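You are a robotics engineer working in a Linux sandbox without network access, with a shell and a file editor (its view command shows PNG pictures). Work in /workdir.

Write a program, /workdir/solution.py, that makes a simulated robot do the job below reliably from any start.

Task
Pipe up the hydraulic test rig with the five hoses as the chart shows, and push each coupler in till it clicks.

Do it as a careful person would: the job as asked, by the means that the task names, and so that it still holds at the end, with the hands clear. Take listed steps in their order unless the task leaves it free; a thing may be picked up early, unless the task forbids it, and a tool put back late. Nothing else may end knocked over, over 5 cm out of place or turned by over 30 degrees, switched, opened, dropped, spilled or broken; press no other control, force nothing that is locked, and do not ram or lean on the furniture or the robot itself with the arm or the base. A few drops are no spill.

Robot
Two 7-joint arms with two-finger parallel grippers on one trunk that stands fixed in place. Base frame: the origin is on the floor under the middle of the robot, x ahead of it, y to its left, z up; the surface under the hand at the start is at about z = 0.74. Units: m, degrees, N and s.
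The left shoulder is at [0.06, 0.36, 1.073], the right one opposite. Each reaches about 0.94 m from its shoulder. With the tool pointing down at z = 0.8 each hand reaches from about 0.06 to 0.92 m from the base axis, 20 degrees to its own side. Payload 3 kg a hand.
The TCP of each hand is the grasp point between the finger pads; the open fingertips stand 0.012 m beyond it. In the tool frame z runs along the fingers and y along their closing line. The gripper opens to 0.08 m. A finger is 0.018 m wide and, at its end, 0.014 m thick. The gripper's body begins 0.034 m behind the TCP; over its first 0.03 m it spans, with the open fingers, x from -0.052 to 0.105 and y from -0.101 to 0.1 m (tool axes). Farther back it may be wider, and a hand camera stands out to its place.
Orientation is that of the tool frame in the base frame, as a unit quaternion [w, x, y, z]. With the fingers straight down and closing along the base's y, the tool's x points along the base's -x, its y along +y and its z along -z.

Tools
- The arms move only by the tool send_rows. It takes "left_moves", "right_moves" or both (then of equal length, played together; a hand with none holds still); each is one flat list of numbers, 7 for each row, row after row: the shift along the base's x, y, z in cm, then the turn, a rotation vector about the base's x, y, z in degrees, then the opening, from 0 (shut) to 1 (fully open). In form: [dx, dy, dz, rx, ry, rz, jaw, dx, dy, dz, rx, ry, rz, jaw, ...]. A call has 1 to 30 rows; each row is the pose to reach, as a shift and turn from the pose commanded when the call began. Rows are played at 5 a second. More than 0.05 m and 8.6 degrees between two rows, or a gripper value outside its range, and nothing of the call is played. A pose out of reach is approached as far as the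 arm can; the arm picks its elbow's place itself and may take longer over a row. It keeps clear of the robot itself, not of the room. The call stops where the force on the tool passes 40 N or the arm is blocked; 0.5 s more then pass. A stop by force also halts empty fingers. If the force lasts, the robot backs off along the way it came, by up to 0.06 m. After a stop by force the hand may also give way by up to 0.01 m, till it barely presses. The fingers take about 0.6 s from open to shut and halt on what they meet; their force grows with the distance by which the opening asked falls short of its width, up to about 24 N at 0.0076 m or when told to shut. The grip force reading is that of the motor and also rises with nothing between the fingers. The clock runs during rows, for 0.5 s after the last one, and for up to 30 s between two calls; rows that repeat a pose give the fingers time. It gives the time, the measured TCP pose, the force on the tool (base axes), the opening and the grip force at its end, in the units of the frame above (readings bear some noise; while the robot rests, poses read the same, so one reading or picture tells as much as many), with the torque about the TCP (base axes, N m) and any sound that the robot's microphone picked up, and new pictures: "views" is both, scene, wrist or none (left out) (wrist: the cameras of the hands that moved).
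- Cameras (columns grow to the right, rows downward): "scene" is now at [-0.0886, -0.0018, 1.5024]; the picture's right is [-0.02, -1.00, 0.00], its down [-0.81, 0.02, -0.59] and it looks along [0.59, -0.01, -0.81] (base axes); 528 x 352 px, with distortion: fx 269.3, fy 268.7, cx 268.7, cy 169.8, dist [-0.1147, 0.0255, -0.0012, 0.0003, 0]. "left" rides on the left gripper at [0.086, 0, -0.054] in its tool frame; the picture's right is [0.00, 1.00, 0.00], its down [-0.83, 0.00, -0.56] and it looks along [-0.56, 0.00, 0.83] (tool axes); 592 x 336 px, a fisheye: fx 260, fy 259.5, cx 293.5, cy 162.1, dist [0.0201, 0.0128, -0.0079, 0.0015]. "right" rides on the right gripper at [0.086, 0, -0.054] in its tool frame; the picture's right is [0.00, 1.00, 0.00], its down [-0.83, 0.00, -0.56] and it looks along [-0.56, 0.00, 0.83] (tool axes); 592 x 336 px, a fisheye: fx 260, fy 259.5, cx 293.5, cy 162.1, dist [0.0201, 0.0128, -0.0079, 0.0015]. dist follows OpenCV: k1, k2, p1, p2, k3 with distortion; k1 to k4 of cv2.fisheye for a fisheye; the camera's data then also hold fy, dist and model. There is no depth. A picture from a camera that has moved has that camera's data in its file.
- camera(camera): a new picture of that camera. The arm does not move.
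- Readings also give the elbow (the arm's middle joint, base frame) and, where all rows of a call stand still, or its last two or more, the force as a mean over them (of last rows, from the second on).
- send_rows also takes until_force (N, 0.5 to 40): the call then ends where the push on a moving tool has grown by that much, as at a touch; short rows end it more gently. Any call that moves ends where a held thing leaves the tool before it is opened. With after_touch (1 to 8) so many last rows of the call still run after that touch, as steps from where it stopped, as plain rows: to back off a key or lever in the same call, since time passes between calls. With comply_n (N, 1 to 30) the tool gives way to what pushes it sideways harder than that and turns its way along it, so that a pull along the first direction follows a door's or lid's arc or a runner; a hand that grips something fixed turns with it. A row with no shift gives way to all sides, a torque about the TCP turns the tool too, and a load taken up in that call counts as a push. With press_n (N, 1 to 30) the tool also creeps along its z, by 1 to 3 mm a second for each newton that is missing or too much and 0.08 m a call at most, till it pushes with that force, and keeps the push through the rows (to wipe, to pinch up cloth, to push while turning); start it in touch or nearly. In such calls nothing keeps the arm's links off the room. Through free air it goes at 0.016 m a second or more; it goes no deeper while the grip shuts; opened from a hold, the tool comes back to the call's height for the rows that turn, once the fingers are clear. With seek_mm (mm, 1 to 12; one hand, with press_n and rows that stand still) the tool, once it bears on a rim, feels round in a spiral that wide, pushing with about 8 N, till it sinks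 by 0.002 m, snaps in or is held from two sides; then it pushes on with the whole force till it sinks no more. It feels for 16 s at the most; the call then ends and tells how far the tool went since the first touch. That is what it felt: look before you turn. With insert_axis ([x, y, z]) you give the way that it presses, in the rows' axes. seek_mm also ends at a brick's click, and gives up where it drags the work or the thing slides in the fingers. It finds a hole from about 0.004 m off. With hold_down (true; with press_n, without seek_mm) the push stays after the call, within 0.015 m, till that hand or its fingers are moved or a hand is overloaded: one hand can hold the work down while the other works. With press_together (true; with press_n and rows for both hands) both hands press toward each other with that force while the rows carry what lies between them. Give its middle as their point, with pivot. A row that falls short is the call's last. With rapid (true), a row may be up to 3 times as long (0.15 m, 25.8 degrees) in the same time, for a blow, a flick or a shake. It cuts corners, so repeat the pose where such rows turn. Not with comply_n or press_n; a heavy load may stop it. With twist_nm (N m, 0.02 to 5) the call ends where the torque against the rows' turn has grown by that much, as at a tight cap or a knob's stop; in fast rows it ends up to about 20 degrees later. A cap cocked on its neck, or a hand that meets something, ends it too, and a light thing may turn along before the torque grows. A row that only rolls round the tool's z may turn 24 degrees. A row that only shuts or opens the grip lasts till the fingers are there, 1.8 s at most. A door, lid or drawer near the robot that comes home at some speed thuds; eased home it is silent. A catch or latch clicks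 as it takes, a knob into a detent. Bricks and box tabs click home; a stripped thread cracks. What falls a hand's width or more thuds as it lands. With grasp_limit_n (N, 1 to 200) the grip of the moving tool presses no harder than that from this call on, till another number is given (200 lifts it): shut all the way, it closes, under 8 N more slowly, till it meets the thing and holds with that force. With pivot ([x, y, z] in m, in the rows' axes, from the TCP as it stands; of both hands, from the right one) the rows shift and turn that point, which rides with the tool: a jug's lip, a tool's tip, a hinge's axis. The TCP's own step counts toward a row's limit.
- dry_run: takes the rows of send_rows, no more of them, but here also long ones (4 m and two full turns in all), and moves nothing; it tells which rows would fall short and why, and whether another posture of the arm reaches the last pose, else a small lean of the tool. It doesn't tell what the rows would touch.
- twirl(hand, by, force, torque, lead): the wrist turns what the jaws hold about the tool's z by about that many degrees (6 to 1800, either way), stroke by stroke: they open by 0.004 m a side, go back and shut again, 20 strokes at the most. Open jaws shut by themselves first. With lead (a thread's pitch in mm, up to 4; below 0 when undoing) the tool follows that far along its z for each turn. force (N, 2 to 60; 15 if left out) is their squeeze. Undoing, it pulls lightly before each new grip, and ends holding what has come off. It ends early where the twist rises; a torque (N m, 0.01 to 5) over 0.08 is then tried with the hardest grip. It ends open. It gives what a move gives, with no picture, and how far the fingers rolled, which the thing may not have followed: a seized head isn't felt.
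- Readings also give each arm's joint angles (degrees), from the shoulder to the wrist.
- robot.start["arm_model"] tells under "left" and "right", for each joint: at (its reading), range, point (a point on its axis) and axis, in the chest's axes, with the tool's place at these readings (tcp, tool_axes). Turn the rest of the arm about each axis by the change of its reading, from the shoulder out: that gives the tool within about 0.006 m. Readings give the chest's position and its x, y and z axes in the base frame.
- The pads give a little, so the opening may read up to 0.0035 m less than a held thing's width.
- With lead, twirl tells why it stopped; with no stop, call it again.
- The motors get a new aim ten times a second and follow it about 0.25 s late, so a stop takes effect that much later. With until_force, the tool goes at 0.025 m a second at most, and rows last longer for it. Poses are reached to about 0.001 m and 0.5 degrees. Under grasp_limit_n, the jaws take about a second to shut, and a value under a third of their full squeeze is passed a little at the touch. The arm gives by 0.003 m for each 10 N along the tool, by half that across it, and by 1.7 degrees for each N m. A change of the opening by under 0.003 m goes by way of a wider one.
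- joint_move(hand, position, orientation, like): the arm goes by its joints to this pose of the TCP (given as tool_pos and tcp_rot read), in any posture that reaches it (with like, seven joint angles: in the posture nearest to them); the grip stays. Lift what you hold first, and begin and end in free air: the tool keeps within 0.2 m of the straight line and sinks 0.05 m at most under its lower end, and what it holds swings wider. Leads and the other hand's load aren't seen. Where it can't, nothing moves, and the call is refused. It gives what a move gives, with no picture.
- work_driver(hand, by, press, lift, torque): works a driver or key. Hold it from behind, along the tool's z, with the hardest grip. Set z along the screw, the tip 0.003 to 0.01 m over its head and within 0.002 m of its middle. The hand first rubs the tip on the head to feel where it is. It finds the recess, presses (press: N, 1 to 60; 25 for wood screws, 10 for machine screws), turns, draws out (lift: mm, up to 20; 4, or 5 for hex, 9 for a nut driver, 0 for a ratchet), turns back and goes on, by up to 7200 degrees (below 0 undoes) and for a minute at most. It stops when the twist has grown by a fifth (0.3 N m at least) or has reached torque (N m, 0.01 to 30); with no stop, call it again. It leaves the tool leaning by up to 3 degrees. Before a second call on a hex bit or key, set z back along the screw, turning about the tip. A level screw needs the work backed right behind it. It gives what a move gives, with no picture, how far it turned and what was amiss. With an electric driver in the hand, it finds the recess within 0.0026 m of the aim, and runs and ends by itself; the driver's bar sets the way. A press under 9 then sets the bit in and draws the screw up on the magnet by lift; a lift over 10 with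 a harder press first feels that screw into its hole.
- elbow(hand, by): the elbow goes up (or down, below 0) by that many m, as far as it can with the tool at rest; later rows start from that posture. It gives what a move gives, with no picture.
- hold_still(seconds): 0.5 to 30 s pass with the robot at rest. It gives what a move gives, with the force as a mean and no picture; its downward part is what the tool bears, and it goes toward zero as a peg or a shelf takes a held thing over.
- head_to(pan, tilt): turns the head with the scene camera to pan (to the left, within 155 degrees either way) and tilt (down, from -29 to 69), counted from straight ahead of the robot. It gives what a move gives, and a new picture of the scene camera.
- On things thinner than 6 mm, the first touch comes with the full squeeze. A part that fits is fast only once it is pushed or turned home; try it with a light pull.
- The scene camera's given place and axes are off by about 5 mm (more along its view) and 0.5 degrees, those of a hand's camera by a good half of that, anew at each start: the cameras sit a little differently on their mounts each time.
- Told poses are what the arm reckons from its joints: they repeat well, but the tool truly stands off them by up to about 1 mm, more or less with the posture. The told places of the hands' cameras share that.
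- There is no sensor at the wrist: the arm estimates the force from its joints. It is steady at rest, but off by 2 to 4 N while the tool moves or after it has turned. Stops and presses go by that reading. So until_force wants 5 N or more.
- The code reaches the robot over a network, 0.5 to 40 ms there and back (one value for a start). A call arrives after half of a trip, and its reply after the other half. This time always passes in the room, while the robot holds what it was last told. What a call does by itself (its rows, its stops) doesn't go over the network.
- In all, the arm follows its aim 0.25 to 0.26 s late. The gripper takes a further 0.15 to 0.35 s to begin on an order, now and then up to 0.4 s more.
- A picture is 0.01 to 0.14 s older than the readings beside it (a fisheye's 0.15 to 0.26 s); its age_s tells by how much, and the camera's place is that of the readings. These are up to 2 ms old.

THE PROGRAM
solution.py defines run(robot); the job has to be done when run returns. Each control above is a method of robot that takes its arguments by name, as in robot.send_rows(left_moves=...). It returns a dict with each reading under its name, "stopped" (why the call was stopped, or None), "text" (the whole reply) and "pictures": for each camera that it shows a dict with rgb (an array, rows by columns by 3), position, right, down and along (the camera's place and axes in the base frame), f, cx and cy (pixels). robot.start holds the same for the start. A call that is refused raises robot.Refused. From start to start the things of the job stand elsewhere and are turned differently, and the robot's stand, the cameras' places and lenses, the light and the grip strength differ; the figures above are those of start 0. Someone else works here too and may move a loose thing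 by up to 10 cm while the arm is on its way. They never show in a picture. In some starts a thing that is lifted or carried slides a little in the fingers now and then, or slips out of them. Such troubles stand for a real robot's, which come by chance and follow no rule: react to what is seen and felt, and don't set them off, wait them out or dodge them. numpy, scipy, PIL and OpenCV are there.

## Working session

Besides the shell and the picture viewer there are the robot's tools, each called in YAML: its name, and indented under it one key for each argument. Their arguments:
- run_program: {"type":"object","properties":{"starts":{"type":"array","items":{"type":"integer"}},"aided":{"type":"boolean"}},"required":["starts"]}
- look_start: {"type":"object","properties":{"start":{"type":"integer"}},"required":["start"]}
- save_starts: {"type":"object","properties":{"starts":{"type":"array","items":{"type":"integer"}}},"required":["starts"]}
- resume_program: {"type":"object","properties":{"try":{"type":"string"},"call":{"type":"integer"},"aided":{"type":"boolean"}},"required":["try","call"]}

Start 0 reads:
time_s: 0.0
left_tool_pos: [0.4964, 0.2542, 1.0857]
left_tcp_rot: [0.0, 0.0, 1.0, 0.0]
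left_force: [0.0, 0.0, 0.0]
left_torque: [0.0, 0.0, 0.0]
left_grip_width: 0.08
left_gripper_force: 0.1
left_joint angles: [6.4, -17.7, 6.7, 135.4, 2.3, 62.2, 11.8]
left_elbow: [0.041, 0.3518, 1.3991]
right_tool_pos: [0.6605, -0.1603, 1.1494]
right_tcp_rot: [0.0, -0.001, 1.0, 0.0]
right_force: [0.0, 0.0, 0.0]
right_torque: [0.0, 0.0, 0.0]
right_grip_width: 0.08
right_gripper_force: 0.0
right_joint angles: [14.6, 13.1, 4.3, 89.9, -1.0, 77.0, 19.0]
right_elbow: [0.2059, -0.316, 1.3619]
chest position: [0.0, -0.0001, 1.0729]
chest axes: [[1.0, 0.0004, 0.0], [-0.0004, 1.0, 0.0], [0.0, 0.0, 1.0]]
head pan, tilt: [-1.3, 53.8]
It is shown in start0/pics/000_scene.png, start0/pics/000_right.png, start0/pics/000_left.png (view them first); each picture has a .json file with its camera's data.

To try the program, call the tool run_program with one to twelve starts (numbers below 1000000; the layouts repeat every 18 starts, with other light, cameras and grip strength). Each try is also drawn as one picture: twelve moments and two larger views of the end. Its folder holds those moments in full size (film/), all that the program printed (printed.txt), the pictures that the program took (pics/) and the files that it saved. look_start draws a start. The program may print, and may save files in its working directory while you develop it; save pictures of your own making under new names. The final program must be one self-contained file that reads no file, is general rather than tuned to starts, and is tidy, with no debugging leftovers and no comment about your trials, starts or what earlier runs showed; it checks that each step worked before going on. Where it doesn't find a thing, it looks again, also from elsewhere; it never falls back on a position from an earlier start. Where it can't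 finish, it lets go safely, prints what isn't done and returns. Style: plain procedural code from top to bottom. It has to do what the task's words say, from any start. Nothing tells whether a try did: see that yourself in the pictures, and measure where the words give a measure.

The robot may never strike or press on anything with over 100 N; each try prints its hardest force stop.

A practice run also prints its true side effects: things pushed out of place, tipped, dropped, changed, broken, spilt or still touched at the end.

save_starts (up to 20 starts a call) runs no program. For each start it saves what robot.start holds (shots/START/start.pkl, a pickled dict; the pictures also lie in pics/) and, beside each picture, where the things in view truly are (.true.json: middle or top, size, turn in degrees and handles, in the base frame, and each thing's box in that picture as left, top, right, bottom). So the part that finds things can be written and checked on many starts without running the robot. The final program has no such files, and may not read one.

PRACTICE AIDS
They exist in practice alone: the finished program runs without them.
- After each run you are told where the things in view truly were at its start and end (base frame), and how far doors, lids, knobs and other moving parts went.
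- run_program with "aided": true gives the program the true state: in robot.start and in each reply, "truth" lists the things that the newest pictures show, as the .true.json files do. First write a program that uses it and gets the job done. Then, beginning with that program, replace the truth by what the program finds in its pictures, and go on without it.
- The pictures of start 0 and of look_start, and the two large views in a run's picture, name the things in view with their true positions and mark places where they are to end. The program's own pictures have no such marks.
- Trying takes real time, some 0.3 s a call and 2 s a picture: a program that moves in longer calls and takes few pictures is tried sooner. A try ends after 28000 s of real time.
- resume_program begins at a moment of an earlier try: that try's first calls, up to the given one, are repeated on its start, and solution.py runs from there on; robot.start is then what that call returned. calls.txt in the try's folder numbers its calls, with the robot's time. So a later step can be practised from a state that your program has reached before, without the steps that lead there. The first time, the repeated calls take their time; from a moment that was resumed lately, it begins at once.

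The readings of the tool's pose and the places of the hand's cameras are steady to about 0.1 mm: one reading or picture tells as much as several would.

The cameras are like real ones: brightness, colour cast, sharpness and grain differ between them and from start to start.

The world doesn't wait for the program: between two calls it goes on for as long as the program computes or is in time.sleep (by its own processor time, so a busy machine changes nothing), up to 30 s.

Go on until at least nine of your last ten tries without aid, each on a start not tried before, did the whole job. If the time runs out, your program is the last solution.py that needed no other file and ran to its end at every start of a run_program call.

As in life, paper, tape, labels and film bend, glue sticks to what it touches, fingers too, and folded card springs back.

```bash
cd /workdir; ls -laR . | head -50; cat start0/pics/*.json; nproc; free -g; python3 -V
```

```text
.:
total 16
drwxr-xr-x  4 agent agent 4096 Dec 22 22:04 .
drwxr-xr-x 22 root  root  4096 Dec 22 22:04 ..
drwxr-xr-x  2 agent agent 4096 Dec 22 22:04 pics
drwxr-xr-x  3 agent agent 4096 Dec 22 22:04 start0

./pics:
total 8
drwxr-xr-x 2 agent agent 4096 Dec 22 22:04 .
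drwxr-xr-x 4 agent agent 4096 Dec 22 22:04 ..

./start0:
total 12
drwxr-xr-x 3 agent agent 4096 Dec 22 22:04 .
drwxr-xr-x 4 agent agent 4096 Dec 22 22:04 ..
drwxr-xr-x 2 agent agent 4096 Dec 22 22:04 pics

./start0/pics:
total 896
drwxr-xr-x 2 agent agent   4096 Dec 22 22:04 .
drwxr-xr-x 3 agent agent   4096 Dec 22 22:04 ..
-rw-r--r-- 1 agent agent    271 Jan  1  1970 000_left.json
-rw-r--r-- 1 agent agent 313263 Jan  1  1970 000_left.png
-rw-r--r-- 1 agent agent    271 Jan  1  1970 000_right.json
-rw-r--r-- 1 agent agent 316859 Jan  1  1970 000_right.png
-rw-r--r-- 1 agent agent    278 Jan  1  1970 000_scene.json
-rw-r--r-- 1 agent agent 260136 Jan  1  1970 000_scene.png
{"position": [0.4103, 0.2542, 1.1394], "right": [-0.001, 1.0, 0.0018], "down": [0.8277, -0.0001, 0.5612], "along": [0.5612, 0.0021, -0.8277], "f": 260.0, "cx": 293.5, "cy": 162.1, "fy": 259.5, "dist": [0.0201, 0.0128, -0.0079, 0.0015], "model": "fisheye", "age_s": 0.249}{"position": [0.574, -0.1597, 1.2034], "right": [-0.0013, 1.0, 0.0018], "down": [0.8275, 0.0001, 0.5615], "along": [0.5615, 0.0022, -0.8275], "f": 260.0, "cx": 293.5, "cy": 162.1, "fy": 259.5, "dist": [0.0201, 0.0128, -0.0079, 0.0015], "model": "fisheye", "age_s": 0.217}{"position": [-0.0886, -0.0018, 1.5024], "right": [-0.023, -0.9997, 0.0], "down": [-0.8063, 0.0186, -0.5912], "along": [0.591, -0.0136, -0.8066], "f": 269.3, "cx": 268.7, "cy": 169.8, "fy": 268.7, "dist": [-0.1147, 0.0255, -0.0012, 0.0003, 0], "model": "radial", "age_s": 0.016}2
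               total        used        free      shared  buff/cache   available
Mem:               3           0           3           0           0           3
Swap:              0           0           0
Python 3.13.15
```

View /workdir/start0/pics/000_scene.png

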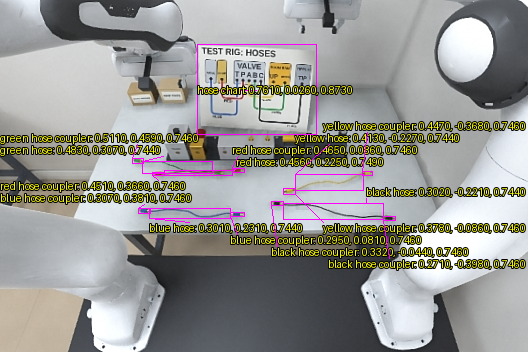

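View /workdir/start0/pics/000_right.png

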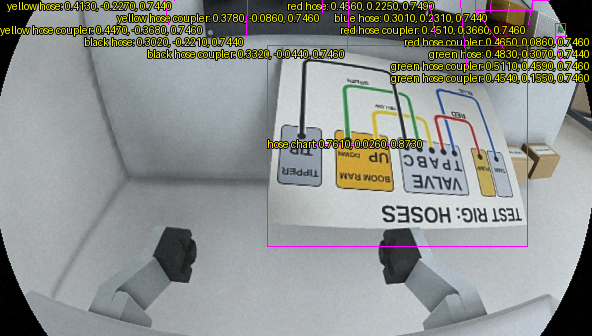

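View /workdir/start0/pics/000_left.png

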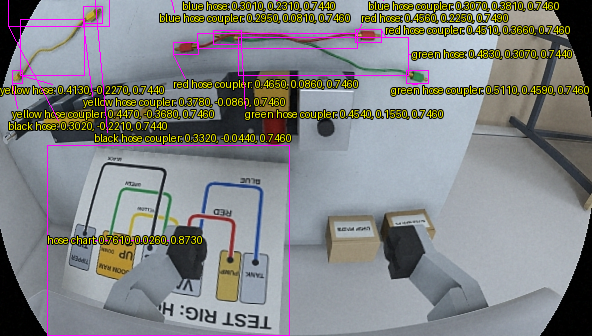

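save_starts:
  starts: [0,1,2,3,4,5,6,7,8,9,10,11,12,13,14,15,16,17,18,19]

```text
shots/0: start.pkl, pics/000_scene.true.json, pics/000_right.true.json, pics/000_left.true.json
shots/1: start.pkl, pics/000_scene.true.json, pics/000_right.true.json, pics/000_left.true.json
shots/2: start.pkl, pics/000_scene.true.json, pics/000_right.true.json, pics/000_left.true.json
shots/3: start.pkl, pics/000_scene.true.json, pics/000_right.true.json, pics/000_left.true.json
shots/4: start.pkl, pics/000_scene.true.json, pics/000_right.true.json, pics/000_left.true.json
shots/5: start.pkl, pics/000_scene.true.json, pics/000_right.true.json, pics/000_left.true.json
shots/6: start.pkl, pics/000_scene.true.json, pics/000_right.true.json, pics/000_left.true.json
shots/7: start.pkl, pics/000_scene.true.json, pics/000_right.true.json, pics/000_left.true.json
shots/8: start.pkl, pics/000_scene.true.json, pics/000_right.true.json, pics/000_left.true.json
shots/9: start.pkl, pics/000_scene.true.json, pics/000_right.true.json, pics/000_left.true.json
shots/10: start.pkl, pics/000_scene.true.json, pics/000_right.true.json, pics/000_left.true.json
shots/11: start.pkl, pics/000_scene.true.json, pics/000_right.true.json, pics/000_left.true.json
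shots/12: start.pkl, pics/000_scene.true.json, pics/000_right.true.json, pics/000_left.true.json
shots/13: start.pkl, pics/000_scene.true.json, pics/000_right.true.json, pics/000_left.true.json
shots/14: start.pkl, pics/000_scene.true.json, pics/000_right.true.json, pics/000_left.true.json
shots/15: start.pkl, pics/000_scene.true.json, pics/000_right.true.json, pics/000_left.true.json
shots/16: start.pkl, pics/000_scene.true.json, pics/000_right.true.json, pics/000_left.true.json
shots/17: start.pkl, pics/000_scene.true.json, pics/000_right.true.json, pics/000_left.true.json
shots/18: start.pkl, pics/000_scene.true.json, pics/000_right.true.json, pics/000_left.true.json
shots/19: start.pkl, pics/000_scene.true.json, pics/000_right.true.json, pics/000_left.true.json
```

look_start:
  start: 1

```text
time_s: 0.0
left_tool_pos: [0.5378, 0.2839, 1.0843]
left_tcp_rot: [0.0, 0.0, 1.0, 0.0]
left_force: [0.0, 0.0, 0.0]
left_torque: [0.0, 0.0, 0.0]
left_grip_width: 0.0799
left_gripper_force: 0.1
left_joint angles: [5.2, -11.4, 3.6, 129.5, 0.8, 62.0, 8.4]
left_elbow: [0.077, 0.353, 1.399]
right_tool_pos: [0.5741, -0.1359, 1.1204]
right_tcp_rot: [0.0, 0.0, 1.0, 0.0]
right_force: [0.0, 0.0, 0.0]
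right_torque: [0.0, 0.0, 0.0]
right_grip_width: 0.0799
right_gripper_force: 0.0
right_joint angles: [15.8, 0.5, 7.7, 110.6, -0.1, 69.0, 23.6]
right_elbow: [0.138, -0.326, 1.3881]
chest position: [0.0001, 0.0001, 1.073]
chest axes: [[1.0, 0.0, 0.0], [0.0, 1.0, 0.0], [0.0, 0.0, 1.0]]
head pan, tilt: [-2.5, 48.8]
pictures: runs/002_start1/pics/000_scene.png, runs/002_start1/pics/000_right.png, runs/002_start1/pics/000_left.png
```

```bash
cd /workdir; ls shots/0 shots/0/pics; cat shots/0/pics/000_scene.true.json; echo; python3 -c "
import pickle
d=pickle.load(open('shots/0/start.pkl','rb'))
for k,v in d.items():
    if k=='pictures':
        for c,p in v.items(): print(c,{a:(b if a!='rgb' else b.shape) for a,b in p.items()})
    else: print(k,repr(v))
"; pip list 2>/dev/null
```

```text
shots/0:
pics
start.pkl

shots/0/pics:
000_left.json
000_left.png
000_left.true.json
000_right.json
000_right.png
000_right.true.json
000_scene.json
000_scene.png
000_scene.true.json
{"time_s": 0.0, "things": [{"name": "blue hose", "centre": [0.301, 0.231, 0.744], "corners": [[0.296, 0.1, 0.746], [0.296, 0.1, 0.746], [0.306, 0.362, 0.746], [0.306, 0.362, 0.746]], "top_z": 0.747, "box": [149, 208, 230, 218]}, {"name": "blue hose coupler", "centre": [0.307, 0.381, 0.746], "size": [0.013, 0.015, 0.04], "yaw": 51.0, "tilt": 90, "foot_top_z": [0.74, 0.753], "box": [138, 208, 150, 213]}, {"name": "blue hose coupler", "centre": [0.295, 0.081, 0.746], "size": [0.013, 0.015, 0.04], "yaw": 55.0, "tilt": 90, "foot_top_z": [0.74, 0.753], "box": [230, 212, 244, 216]}, {"name": "red hose", "centre": [0.456, 0.225, 0.749], "corners": [[0.452, 0.347, 0.746], [0.464, 0.105, 0.746], [0.464, 0.105, 0.746], [0.452, 0.347, 0.746]], "top_z": 0.757, "box": [164, 170, 232, 175]}, {"name": "red hose coupler", "centre":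 [0.451, 0.366, 0.746], "size": [0.013, 0.015, 0.04], "yaw": 53.0, "tilt": 90, "foot_top_z": [0.74, 0.753], "box": [152, 172, 164, 175]}, {"name": "red hose coupler", "centre": [0.465, 0.086, 0.746], "size": [0.013, 0.015, 0.04], "yaw": -51.0, "tilt": 90, "foot_top_z": [0.74, 0.753], "box": [232, 168, 244, 172]}, {"name": "yellow hose", "centre": [0.413, -0.227, 0.744], "corners": [[0.383, -0.104, 0.746], [0.443, -0.349, 0.746], [0.443, -0.349, 0.746], [0.383, -0.104, 0.746]], "top_z": 0.747, "box": [295, 174, 363, 190]}, {"name": "yellow hose coupler", "centre": [0.378, -0.086, 0.746], "size": [0.013, 0.015, 0.04], "yaw": 74.0, "tilt": 90, "foot_top_z": [0.74, 0.753], "box": [283, 188, 295, 194]}, {"name": "yellow hose coupler", "centre": [0.447, -0.368, 0.746], "size": [0.013, 0.015, 0.04], "yaw": 65.0, "tilt": 90, "foot_top_z": [0.74, 0.753], "box": [362, 171, 372, 175]}, {"name": "green hose", "centre": [0.483, 0.307, 0.744], "corners": [[0.458, 0.173, 0.746], [0.458, 0.173, 0.746], [0.508, 0.441, 0.746], [0.508, 0.441, 0.746]], "top_z": 0.747, "box": [142, 161, 212, 173]}, {"name": "green hose coupler", "centre": [0.511, 0.459, 0.746], "size": [0.013, 0.015, 0.04], "yaw": 35.0, "tilt": 90, "foot_top_z": [0.74, 0.753], "box": [132, 158, 143, 163]}, {"name": "green hose coupler", "centre": [0.454, 0.155, 0.746], "size": [0.013, 0.015, 0.04], "yaw": -17.0, "tilt": 90, "foot_top_z": [0.74, 0.753]}, {"name": "black hose", "centre": [0.302, -0.221, 0.744], "corners": [[0.275, -0.38, 0.746], [0.275, -0.38, 0.746], [0.329, -0.062, 0.746], [0.329, -0.062, 0.746]], "top_z": 0.747, "box": [283, 203, 383, 219]}, {"name": "black hose coupler", "centre": [0.332, -0.044, 0.746], "size": [0.013, 0.015, 0.04], "yaw": 52.0, "tilt": 90, "foot_top_z": [0.74, 0.753], "box": [271, 201, 283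, 205]}, {"name": "black hose coupler", "centre": [0.271, -0.398, 0.746], "size": [0.013, 0.015, 0.04], "yaw": 86.0, "tilt": 90, "foot_top_z": [0.74, 0.753], "box": [383, 216, 395, 220]}, {"name": "hose chart", "centre": [0.761, 0.026, 0.873], "size": [0.42, 0.193, 0.265], "yaw": -96.0, "tilt": 0, "foot_top_z": [0.74, 1.005], "box": [197, 44, 316, 134]}]}
stopped None
text 'time_s: 0.0\nleft_tool_pos: [0.4964, 0.2542, 1.0857]\nleft_tcp_rot: [0.0, 0.0, 1.0, 0.0]\nleft_force: [0.0, 0.0, 0.0]\nleft_torque: [0.0, 0.0, 0.0]\nleft_grip_width: 0.08\nleft_gripper_force: 0.1\nleft_joint angles: [6.4, -17.7, 6.7, 135.4, 2.3, 62.2, 11.8]\nleft_elbow: [0.041, 0.3518, 1.3991]\nright_tool_pos: [0.6605, -0.1603, 1.1494]\nright_tcp_rot: [0.0, -0.001, 1.0, 0.0]\nright_force: [0.0, 0.0, 0.0]\nright_torque: [0.0, 0.0, 0.0]\nright_grip_width: 0.08\nright_gripper_force: 0.0\nright_joint angles: [14.6, 13.1, 4.3, 89.9, -1.0, 77.0, 19.0]\nright_elbow: [0.2059, -0.316, 1.3619]\nchest position: [0.0, -0.0001, 1.0729]\nchest axes: [[1.0, 0.0004, 0.0], [-0.0004, 1.0, 0.0], [0.0, 0.0, 1.0]]\nhead pan, tilt: [-1.3, 53.8]'
time_s 0.0
left_tool_pos [0.4964, 0.2542, 1.0857]
left_tcp_rot [0.0, 0.0, 1.0, 0.0]
left_force [0.0, 0.0, 0.0]
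left_torque [0.0, 0.0, 0.0]
left_grip_width 0.08
left_gripper_force 0.1
left_joint angles [6.4, -17.7, 6.7, 135.4, 2.3, 62.2, 11.8]
left_elbow [0.041, 0.3518, 1.3991]
right_tool_pos [0.6605, -0.1603, 1.1494]
right_tcp_rot [0.0, -0.001, 1.0, 0.0]
right_force [0.0, 0.0, 0.0]
right_torque [0.0, 0.0, 0.0]
right_grip_width 0.08
right_gripper_force 0.0
right_joint angles [14.6, 13.1, 4.3, 89.9, -1.0, 77.0, 19.0]
right_elbow [0.2059, -0.316, 1.3619]
chest position [0.0, -0.0001, 1.0729]
chest axes [[1.0, 0.0004, 0.0], [-0.0004, 1.0, 0.0], [0.0, 0.0, 1.0]]
head pan, tilt [-1.3, 53.8]
scene {'position': array([-0.0886, -0.0018,  1.5024]), 'right': array([-0.023 , -0.9997,  0.    ]), 'down': array([-0.8063,  0.0186, -0.5912]), 'along': array([ 0.591 , -0.0136, -0.8066]), 'f': 269.3, 'cx': 268.7, 'cy': 169.8, 'fy': 268.7, 'dist': array([-0.1147,  0.0255, -0.0012,  0.0003,  0.    ]), 'model': 'radial', 'age_s': 0.016, 'rgb': (352, 528, 3)}
right {'position': array([ 0.574 , -0.1597,  1.2034]), 'right': array([-0.0013,  1.    ,  0.0018]), 'down': array([8.275e-01, 1.000e-04, 5.615e-01]), 'along': array([ 0.5615,  0.0022, -0.8275]), 'f': 260.0, 'cx': 293.5, 'cy': 162.1, 'fy': 259.5, 'dist': array([ 0.0201,  0.0128, -0.0079,  0.0015]), 'model': 'fisheye', 'age_s': 0.217, 'rgb': (336, 592, 3)}
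left {'position': array([0.4103, 0.2542, 1.1394]), 'right': array([-0.001 ,  1.    ,  0.0018]), 'down': array([ 8.277e-01, -1.000e-04,  5.612e-01]), 'along': array([ 0.5612,  0.0021, -0.8277]), 'f': 260.0, 'cx': 293.5, 'cy': 162.1, 'fy': 259.5, 'dist': array([ 0.0201,  0.0128, -0.0079,  0.0015]), 'model': 'fisheye', 'age_s': 0.249, 'rgb': (336, 592, 3)}
arm_model {'left': {'at': [6.45, -17.69, 6.72, 135.39, 2.32, 62.23, 11.8], 'range': [[-164.0, 164.0], [-99.0, 99.0], [-164.0, 164.0], [6.0, 174.0], [-164.0, 164.0], [-33.0, 179.0], [-209.0, 119.0]], 'point': [[0.06, 0.36, 0.0], [0.06, 0.36, 0.0], [-0.0354, 0.3708, 0.3011], [0.0411, 0.3524, 0.326], [0.4105, 0.272, 0.2198], [0.4105, 0.272, 0.2198], [0.4966, 0.254, 0.1128]], 'axis': [[0.0, 0.0, -1.0], [0.1123, 0.9937, 0.0], [0.302, -0.0341, -0.9527], [0.2223, 0.9743, 0.0356], [-0.866, 0.1806, 0.4664], [0.204, 0.979, -0.0002], [0.0005, 0.0001, 1.0]], 'slides': [False, False, False, False, False, False, False], 'tcp': [0.4966, 0.254, 0.0128], 'tool_axes': [[-1.0, -0.0004, 0.0005], [-0.0004, 1.0, -0.0001], [-0.0005, -0.0001, -1.0]]}, 'right': {'at': [14.55, 13.14, 4.34, 89.86, -1.0, 77.02, 18.96], 'range': [[-164.0, 164.0], [-99.0, 99.0], [-164.0, 164.0], [6.0, 174.0], [-164.0, 164.0], [-33.0, 179.0], [-209.0, 119.0]], 'point': [[0.06, -0.36, 0.0], [0.06, -0.36, 0.0], [0.1295, -0.3419, 0.3077], [0.2055, -0.3158, 0.289], [0.5773, -0.1892, 0.2832], [0.5773, -0.1892, 0.2832], [0.6605, -0.1605, 0.1763]], 'axis': [[0.0, 0.0, 1.0], [-0.2513, 0.9679, 0.0], [0.2201, 0.0571, 0.9738], [-0.3219, 0.9466, 0.0172], [0.9214, 0.3174, -0.2244], [-0.3257, 0.9455, 0.0002], [0.0002, 0.0003, -1.0]], 'slides': [False, False, False, False, False, False, False], 'tcp': [0.6605, -0.1605, 0.0763], 'tool_axes': [[-1.0, -0.0008, -0.0002], [-0.0008, 1.0, 0.0003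], [0.0002, 0.0003, -1.0]]}}
```

```bash
cd /workdir; mkdir -p tmp; cat > tools_mont.py <<'E'
import pickle,cv2,numpy as np,sys
def load(s): return pickle.load(open(f'/workdir/shots/{s}/start.pkl','rb'))
def mont(ims,cols,out,scale=1):
    h=max(i.shape[0] for i in ims);w=max(i.shape[1] for i in ims)
    rows=(len(ims)+cols-1)//cols
    M=np.zeros((rows*h,cols*w,3),np.uint8)
    for k,i in enumerate(ims): M[k//cols*h:k//cols*h+i.shape[0],k%cols*w:k%cols*w+i.shape[1]]=i
    if scale!=1: M=cv2.resize(M,None,fx=scale,fy=scale,interpolation=cv2.INTER_CUBIC if scale>1 else cv2.INTER_AREA)
    cv2.imwrite(out,M[...,::-1])
E
python3 -c "
from tools_mont import *
mont([load(0)['pictures']['scene']['rgb']],1,'tmp/a.png',3)
mont([load(s)['pictures']['scene']['rgb'][20:270,70:460] for s in range(0,9)],3,'tmp/b.png',1.5)
mont([load(s)['pictures']['scene']['rgb'][20:270,70:460] for s in range(9,18)],3,'tmp/c.png',1.5)
"; python3 -c "import cv2,scipy,numpy,PIL;print(cv2.__version__,scipy.__version__,numpy.__version__,PIL.__version__)"; python3 -c "help('modules')" 2>/dev/null | head -90; which gcc g++ cc; fc-list | head
```

```text
4.12.0 1.16.1 2.3.5 12.3.0

Please wait a moment while I gather a list of all available modules...

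OpenGL              _statistics         fileinput           rlcompleter
PIL                 _string             fnmatch             robot_link
__future__          _strptime           fractions           runpy
__hello__           _struct             fsspec              sched
__phello__          _suggestions        ftplib              scipy
_abc                _symtable           functools           secrets
_aix_support        _sysconfig          gc                  select
_android_support    _sysconfigdata__linux_x86_64-linux-gnu genericpath         selectors
_apple_support      _testbuffer         getopt              shelve
_ast                _testcapi           getpass             shlex
_asyncio            _testclinic         gettext             shutil
_bisect             _testclinic_limited glfw                signal
_blake2             _testexternalinspection glob                site
_bz2                _testimportmultiple graphlib            smtplib
_codecs             _testinternalcapi   grp                 socket
_codecs_cn          _testlimitedcapi    gzip                socketserver
_codecs_hk          _testmultiphase     hashlib             sqlite3
_codecs_iso2022     _testsinglephase    heapq               sre_compile
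_codecs_jp          _thread             hmac                sre_constants
_codecs_kr          _threading_local    html                sre_parse
_codecs_tw          _tokenize           http                ssl
_collections        _tracemalloc        idlelib             stat
_collections_abc    _typing             imaplib             statistics
_colorize           _uuid               importlib           string
_compat_pickle      _warnings           importlib_resources stringprep
_compression        _weakref            inspect             struct
_contextvars        _weakrefset         io                  subprocess
_csv                _xxtestfuzz         ipaddress           symtable
_ctypes             _zoneinfo           itertools           sys
_ctypes_test        abc                 json                sysconfig
_curses             absl                keyword             syslog
_curses_panel       antigravity         linecache           tabnanny
_datetime           argparse            locale              tarfile
_dbm                array               logging             tempfile
_decimal            ast                 lzma                termios
_elementtree        asyncio             mailbox             test
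_functools          atexit              marshal             textwrap
_gdbm               base64              math                this
_hashlib            bdb                 mimetypes           threading
_heapq              binascii            mmap                time
_imp                bisect              modulefinder        timeit
_interpchannels     builtins            mujoco              tkinter
_interpqueues       bz2                 multiprocessing     token
_interpreters       cProfile            netrc               tokenize
_io                 calendar            ntpath              tomllib
_ios_support        cmath               nturl2path          tools_mont
_json               cmd                 numbers             trace
_locale             code                numpy               traceback
_lsprof             codecs              opcode              tracemalloc
_lzma               codeop              operator            tty
_markupbase         collections         optparse            turtle
_md5                colorsys            os                  turtledemo
_multibytecodec     compileall          pathlib             types
_multiprocessing    concurrent          pdb                 typing
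_opcode             configparser        pickle              typing_extensions
_opcode_metadata    contextlib          pickletools         unicodedata
_operator           contextvars         pkgutil             unittest
_osx_support        copy                platform            urllib
_pickle             copyreg             plistlib            uuid
_posixshmem         csv                 poplib              venv
_posixsubprocess    ctypes              posix               warnings
_py_abc             curses              posixpath           wave
_pydatetime         cv2                 pprint              weakref
_pydecimal          dataclasses         profile             webbrowser
_pyio               datetime            pstats              wsgiref
_pylong             dbm                 pty                 xml
_pyrepl             decimal             pwd                 xmlrpc
_queue              difflib             py_compile          xxlimited
_random             dis                 pyclbr              xxlimited_35
_sha1               doctest             pydoc               xxsubtype
_sha2               email               pydoc_data          zipapp
_sha3               encodings           pyexpat             zipfile
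_signal             ensurepip           queue               zipimport
_sitebuiltins       enum                quopri              zipp
_socket             errno               random              zlib
_sqlite3            etils               re                  zoneinfo
_sre                faulthandler        readline            
_ssl                fcntl               reprlib             
_stat               filecmp             resource            

Enter any module name to get more help.  Or, type "modules spam" to search
for modules whose name or summary contain the string "spam".
which: no gcc in (/usr/local/sbin:/usr/local/bin:/usr/sbin:/usr/bin:/sbin:/bin)
which: no g++ in (/usr/local/sbin:/usr/local/bin:/usr/sbin:/usr/bin:/sbin:/bin)
which: no cc in (/usr/local/sbin:/usr/local/bin:/usr/sbin:/usr/bin:/sbin:/bin)
bash: fc-list: command not found
```

View /workdir/tmp/a.png

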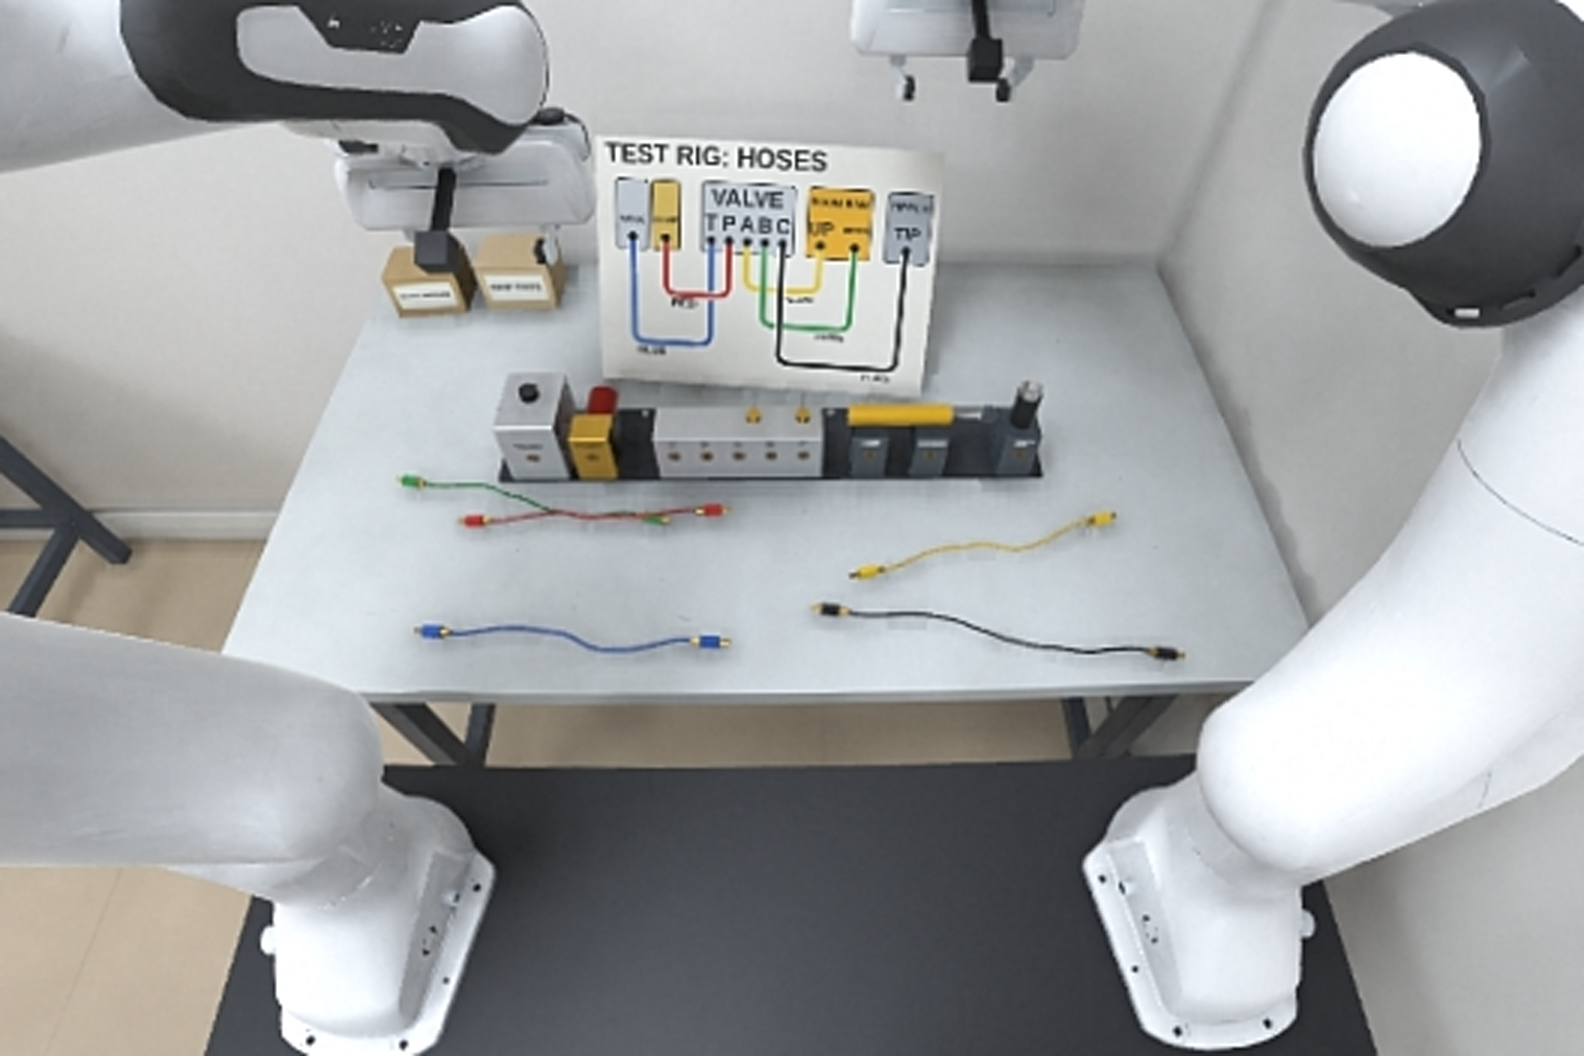

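View /workdir/tmp/b.png

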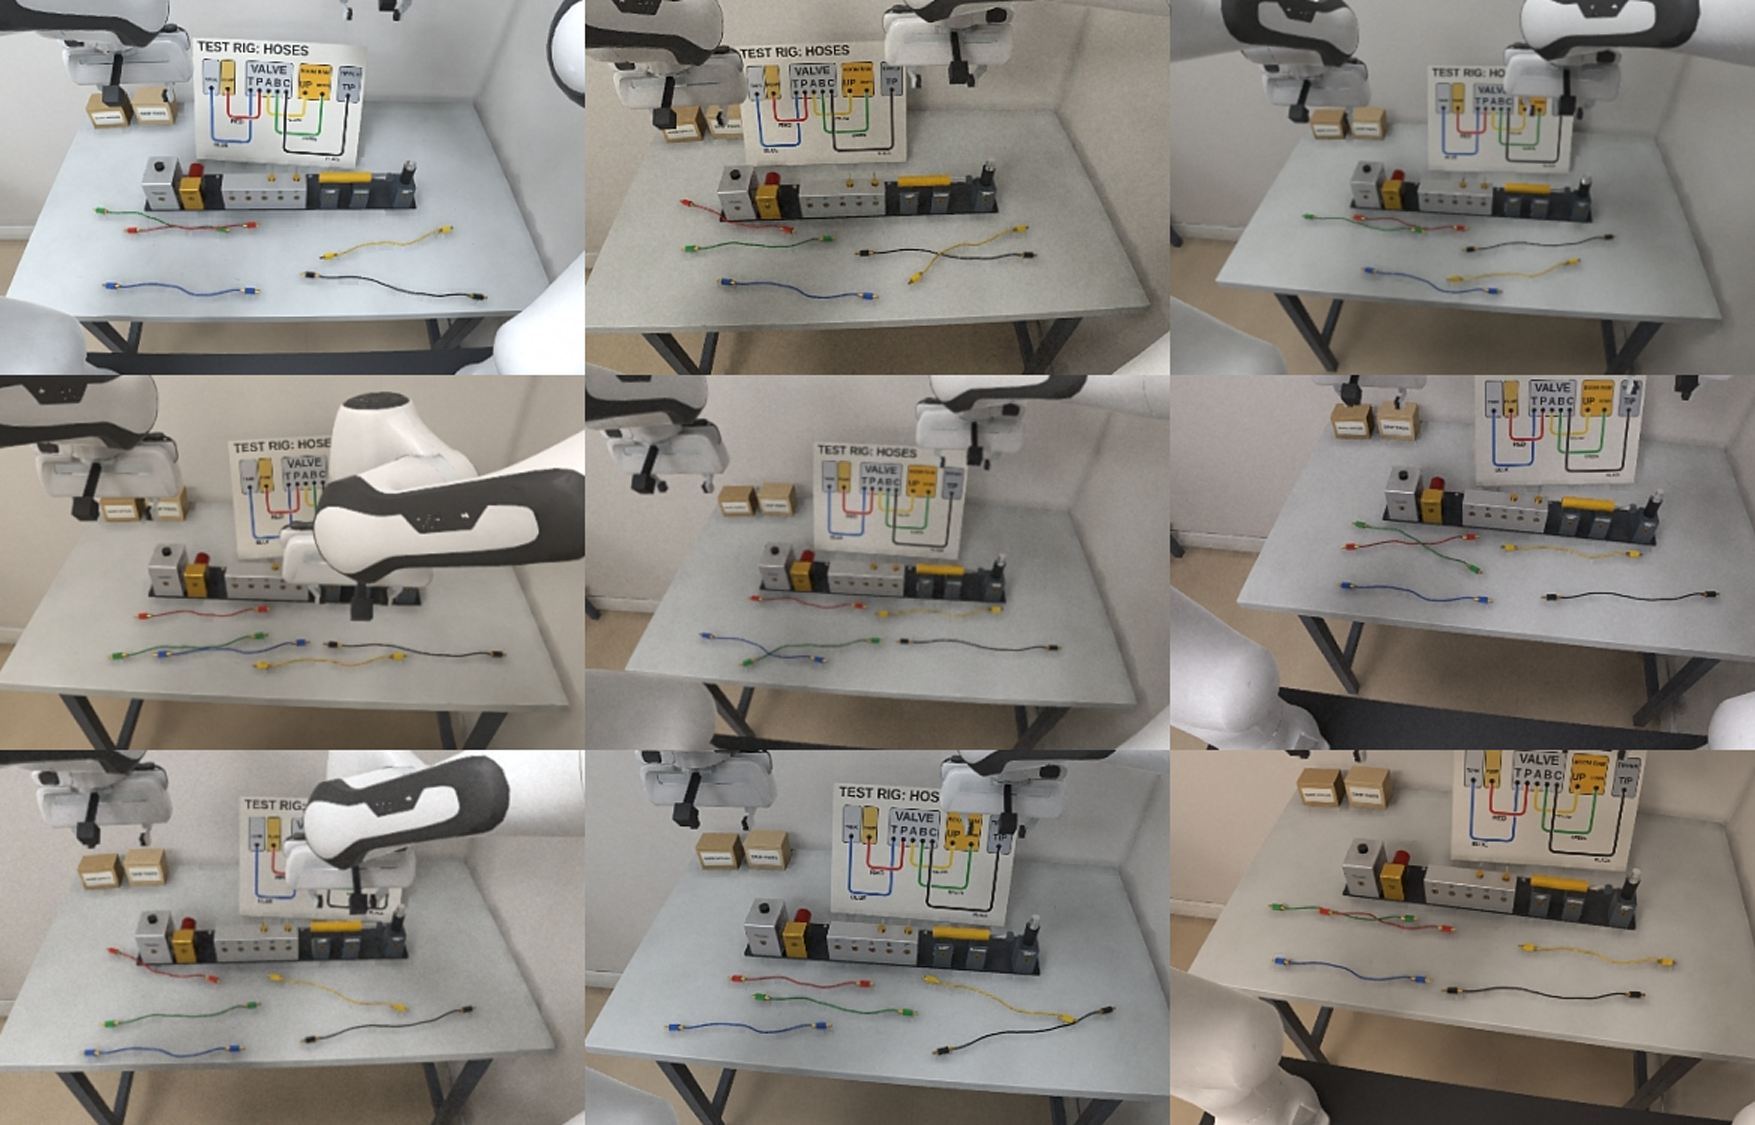

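View /workdir/tmp/c.png

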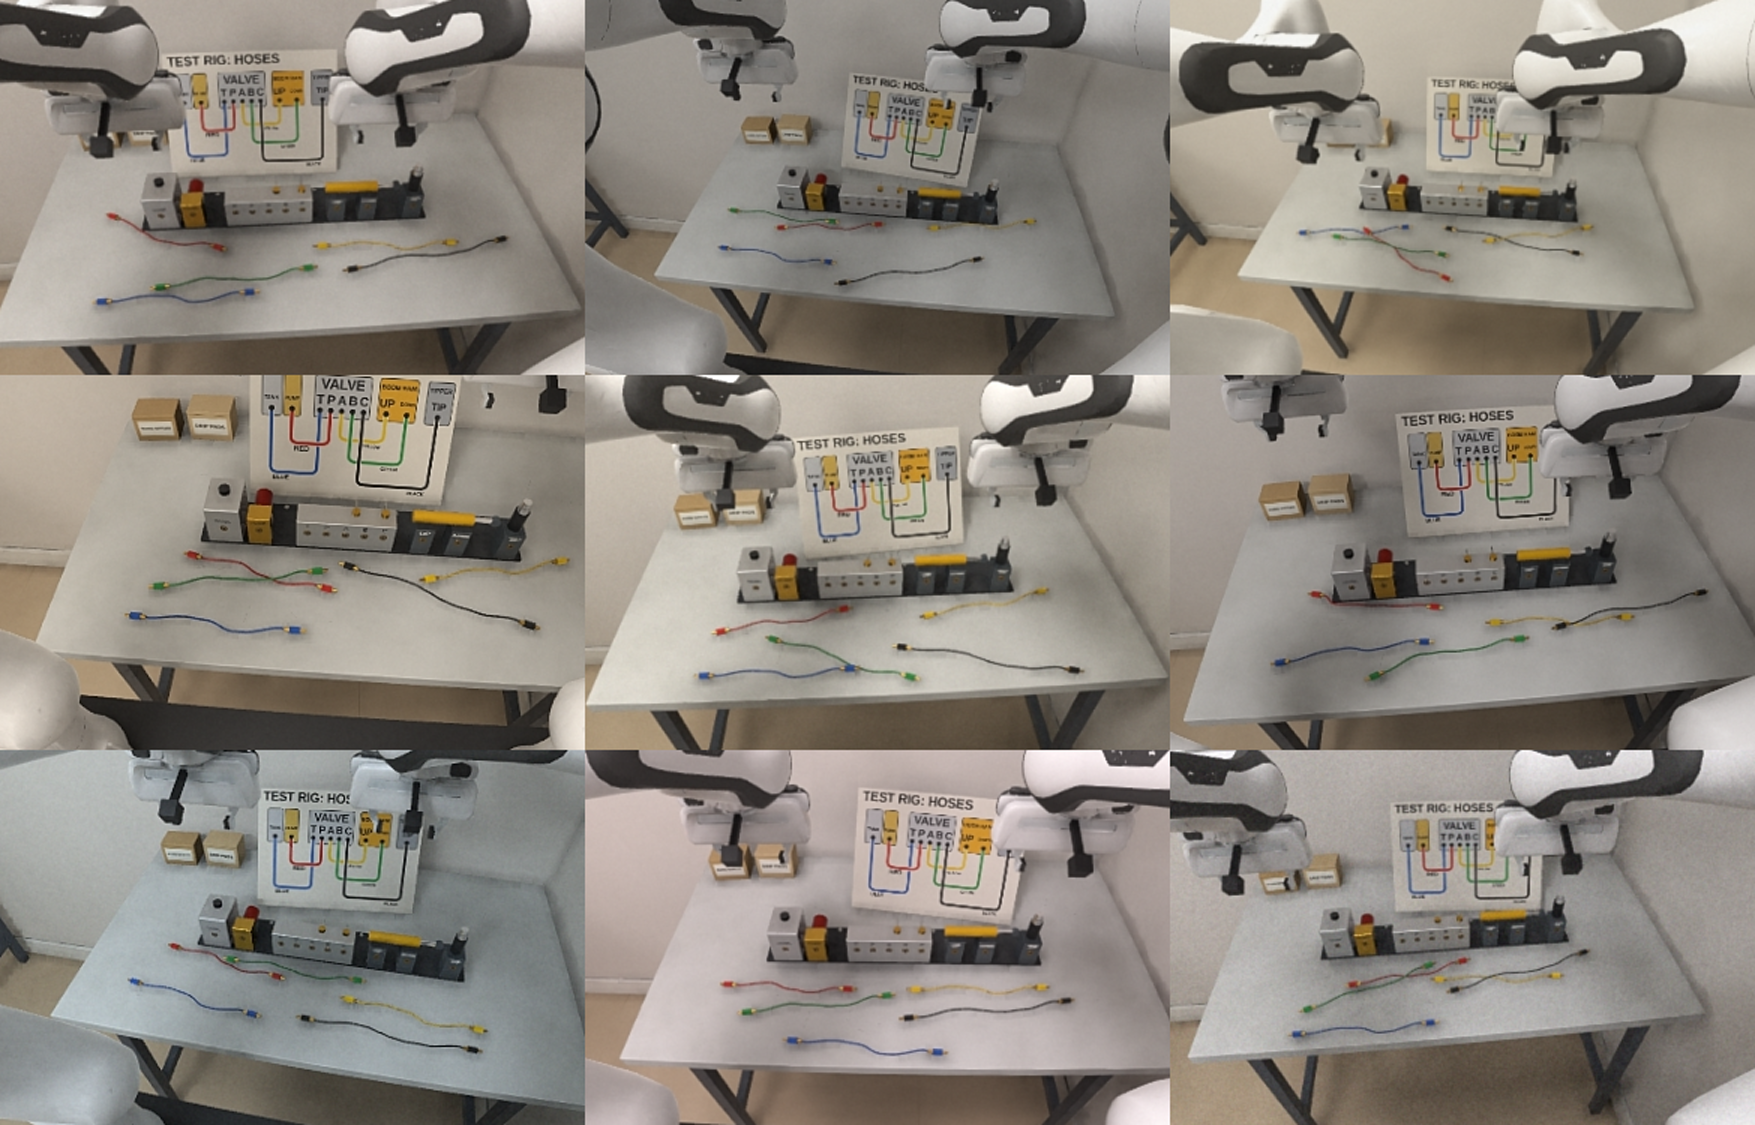

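```bash
cd /workdir; python3 -c "
import json
names=set()
for s in range(20):
    T={}
    for c in ['scene','left','right']:
        for t in json.load(open(f'shots/{s}/pics/000_{c}.true.json'))['things']:
            T[(t['name'],tuple(t['centre']))]=t; names.add(t['name'])
    o=[]
    for col in ['blue','red','green','yellow','black']:
        o.append(col[:3]+' '+' '.join('%d,%d,%d'%tuple(1000*x for x in k[1]) for k in T if k[0]==col+' hose coupler'))
    ch=[t for k,t in T.items() if k[0]=='hose chart']
    print(s,' | '.join(o),ch[0]['centre'],ch[0]['yaw'])
print(names)
from tools_mont import *
for s in range(20):
    d=load(s);p=d['pictures'];print(s,p['scene']['position'],p['scene']['f'],p['scene']['rgb'].shape,p['left']['f'],p['left']['rgb'].shape,p['left']['model'],np.round(p['left']['position']-d['left_tool_pos'],4),p['left']['along'],d['arm_model']['left']['point'][0],d['chest position'])
"
```

```text
0 blu 307,381,746 295,81,746 | red 451,366,746 465,86,746 | gre 511,459,746 454,155,746 | yel 378,-86,746 447,-368,746 | bla 332,-44,746 271,-398,746 [0.761, 0.026, 0.873] -96.0Traceback (most recent call last):
  File "<string>", line 13, in <module>
    print(s,' | '.join(o),ch[0]['centre'],ch[0]['yaw'])
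                          ~~^^^
IndexError: list index out of range
```

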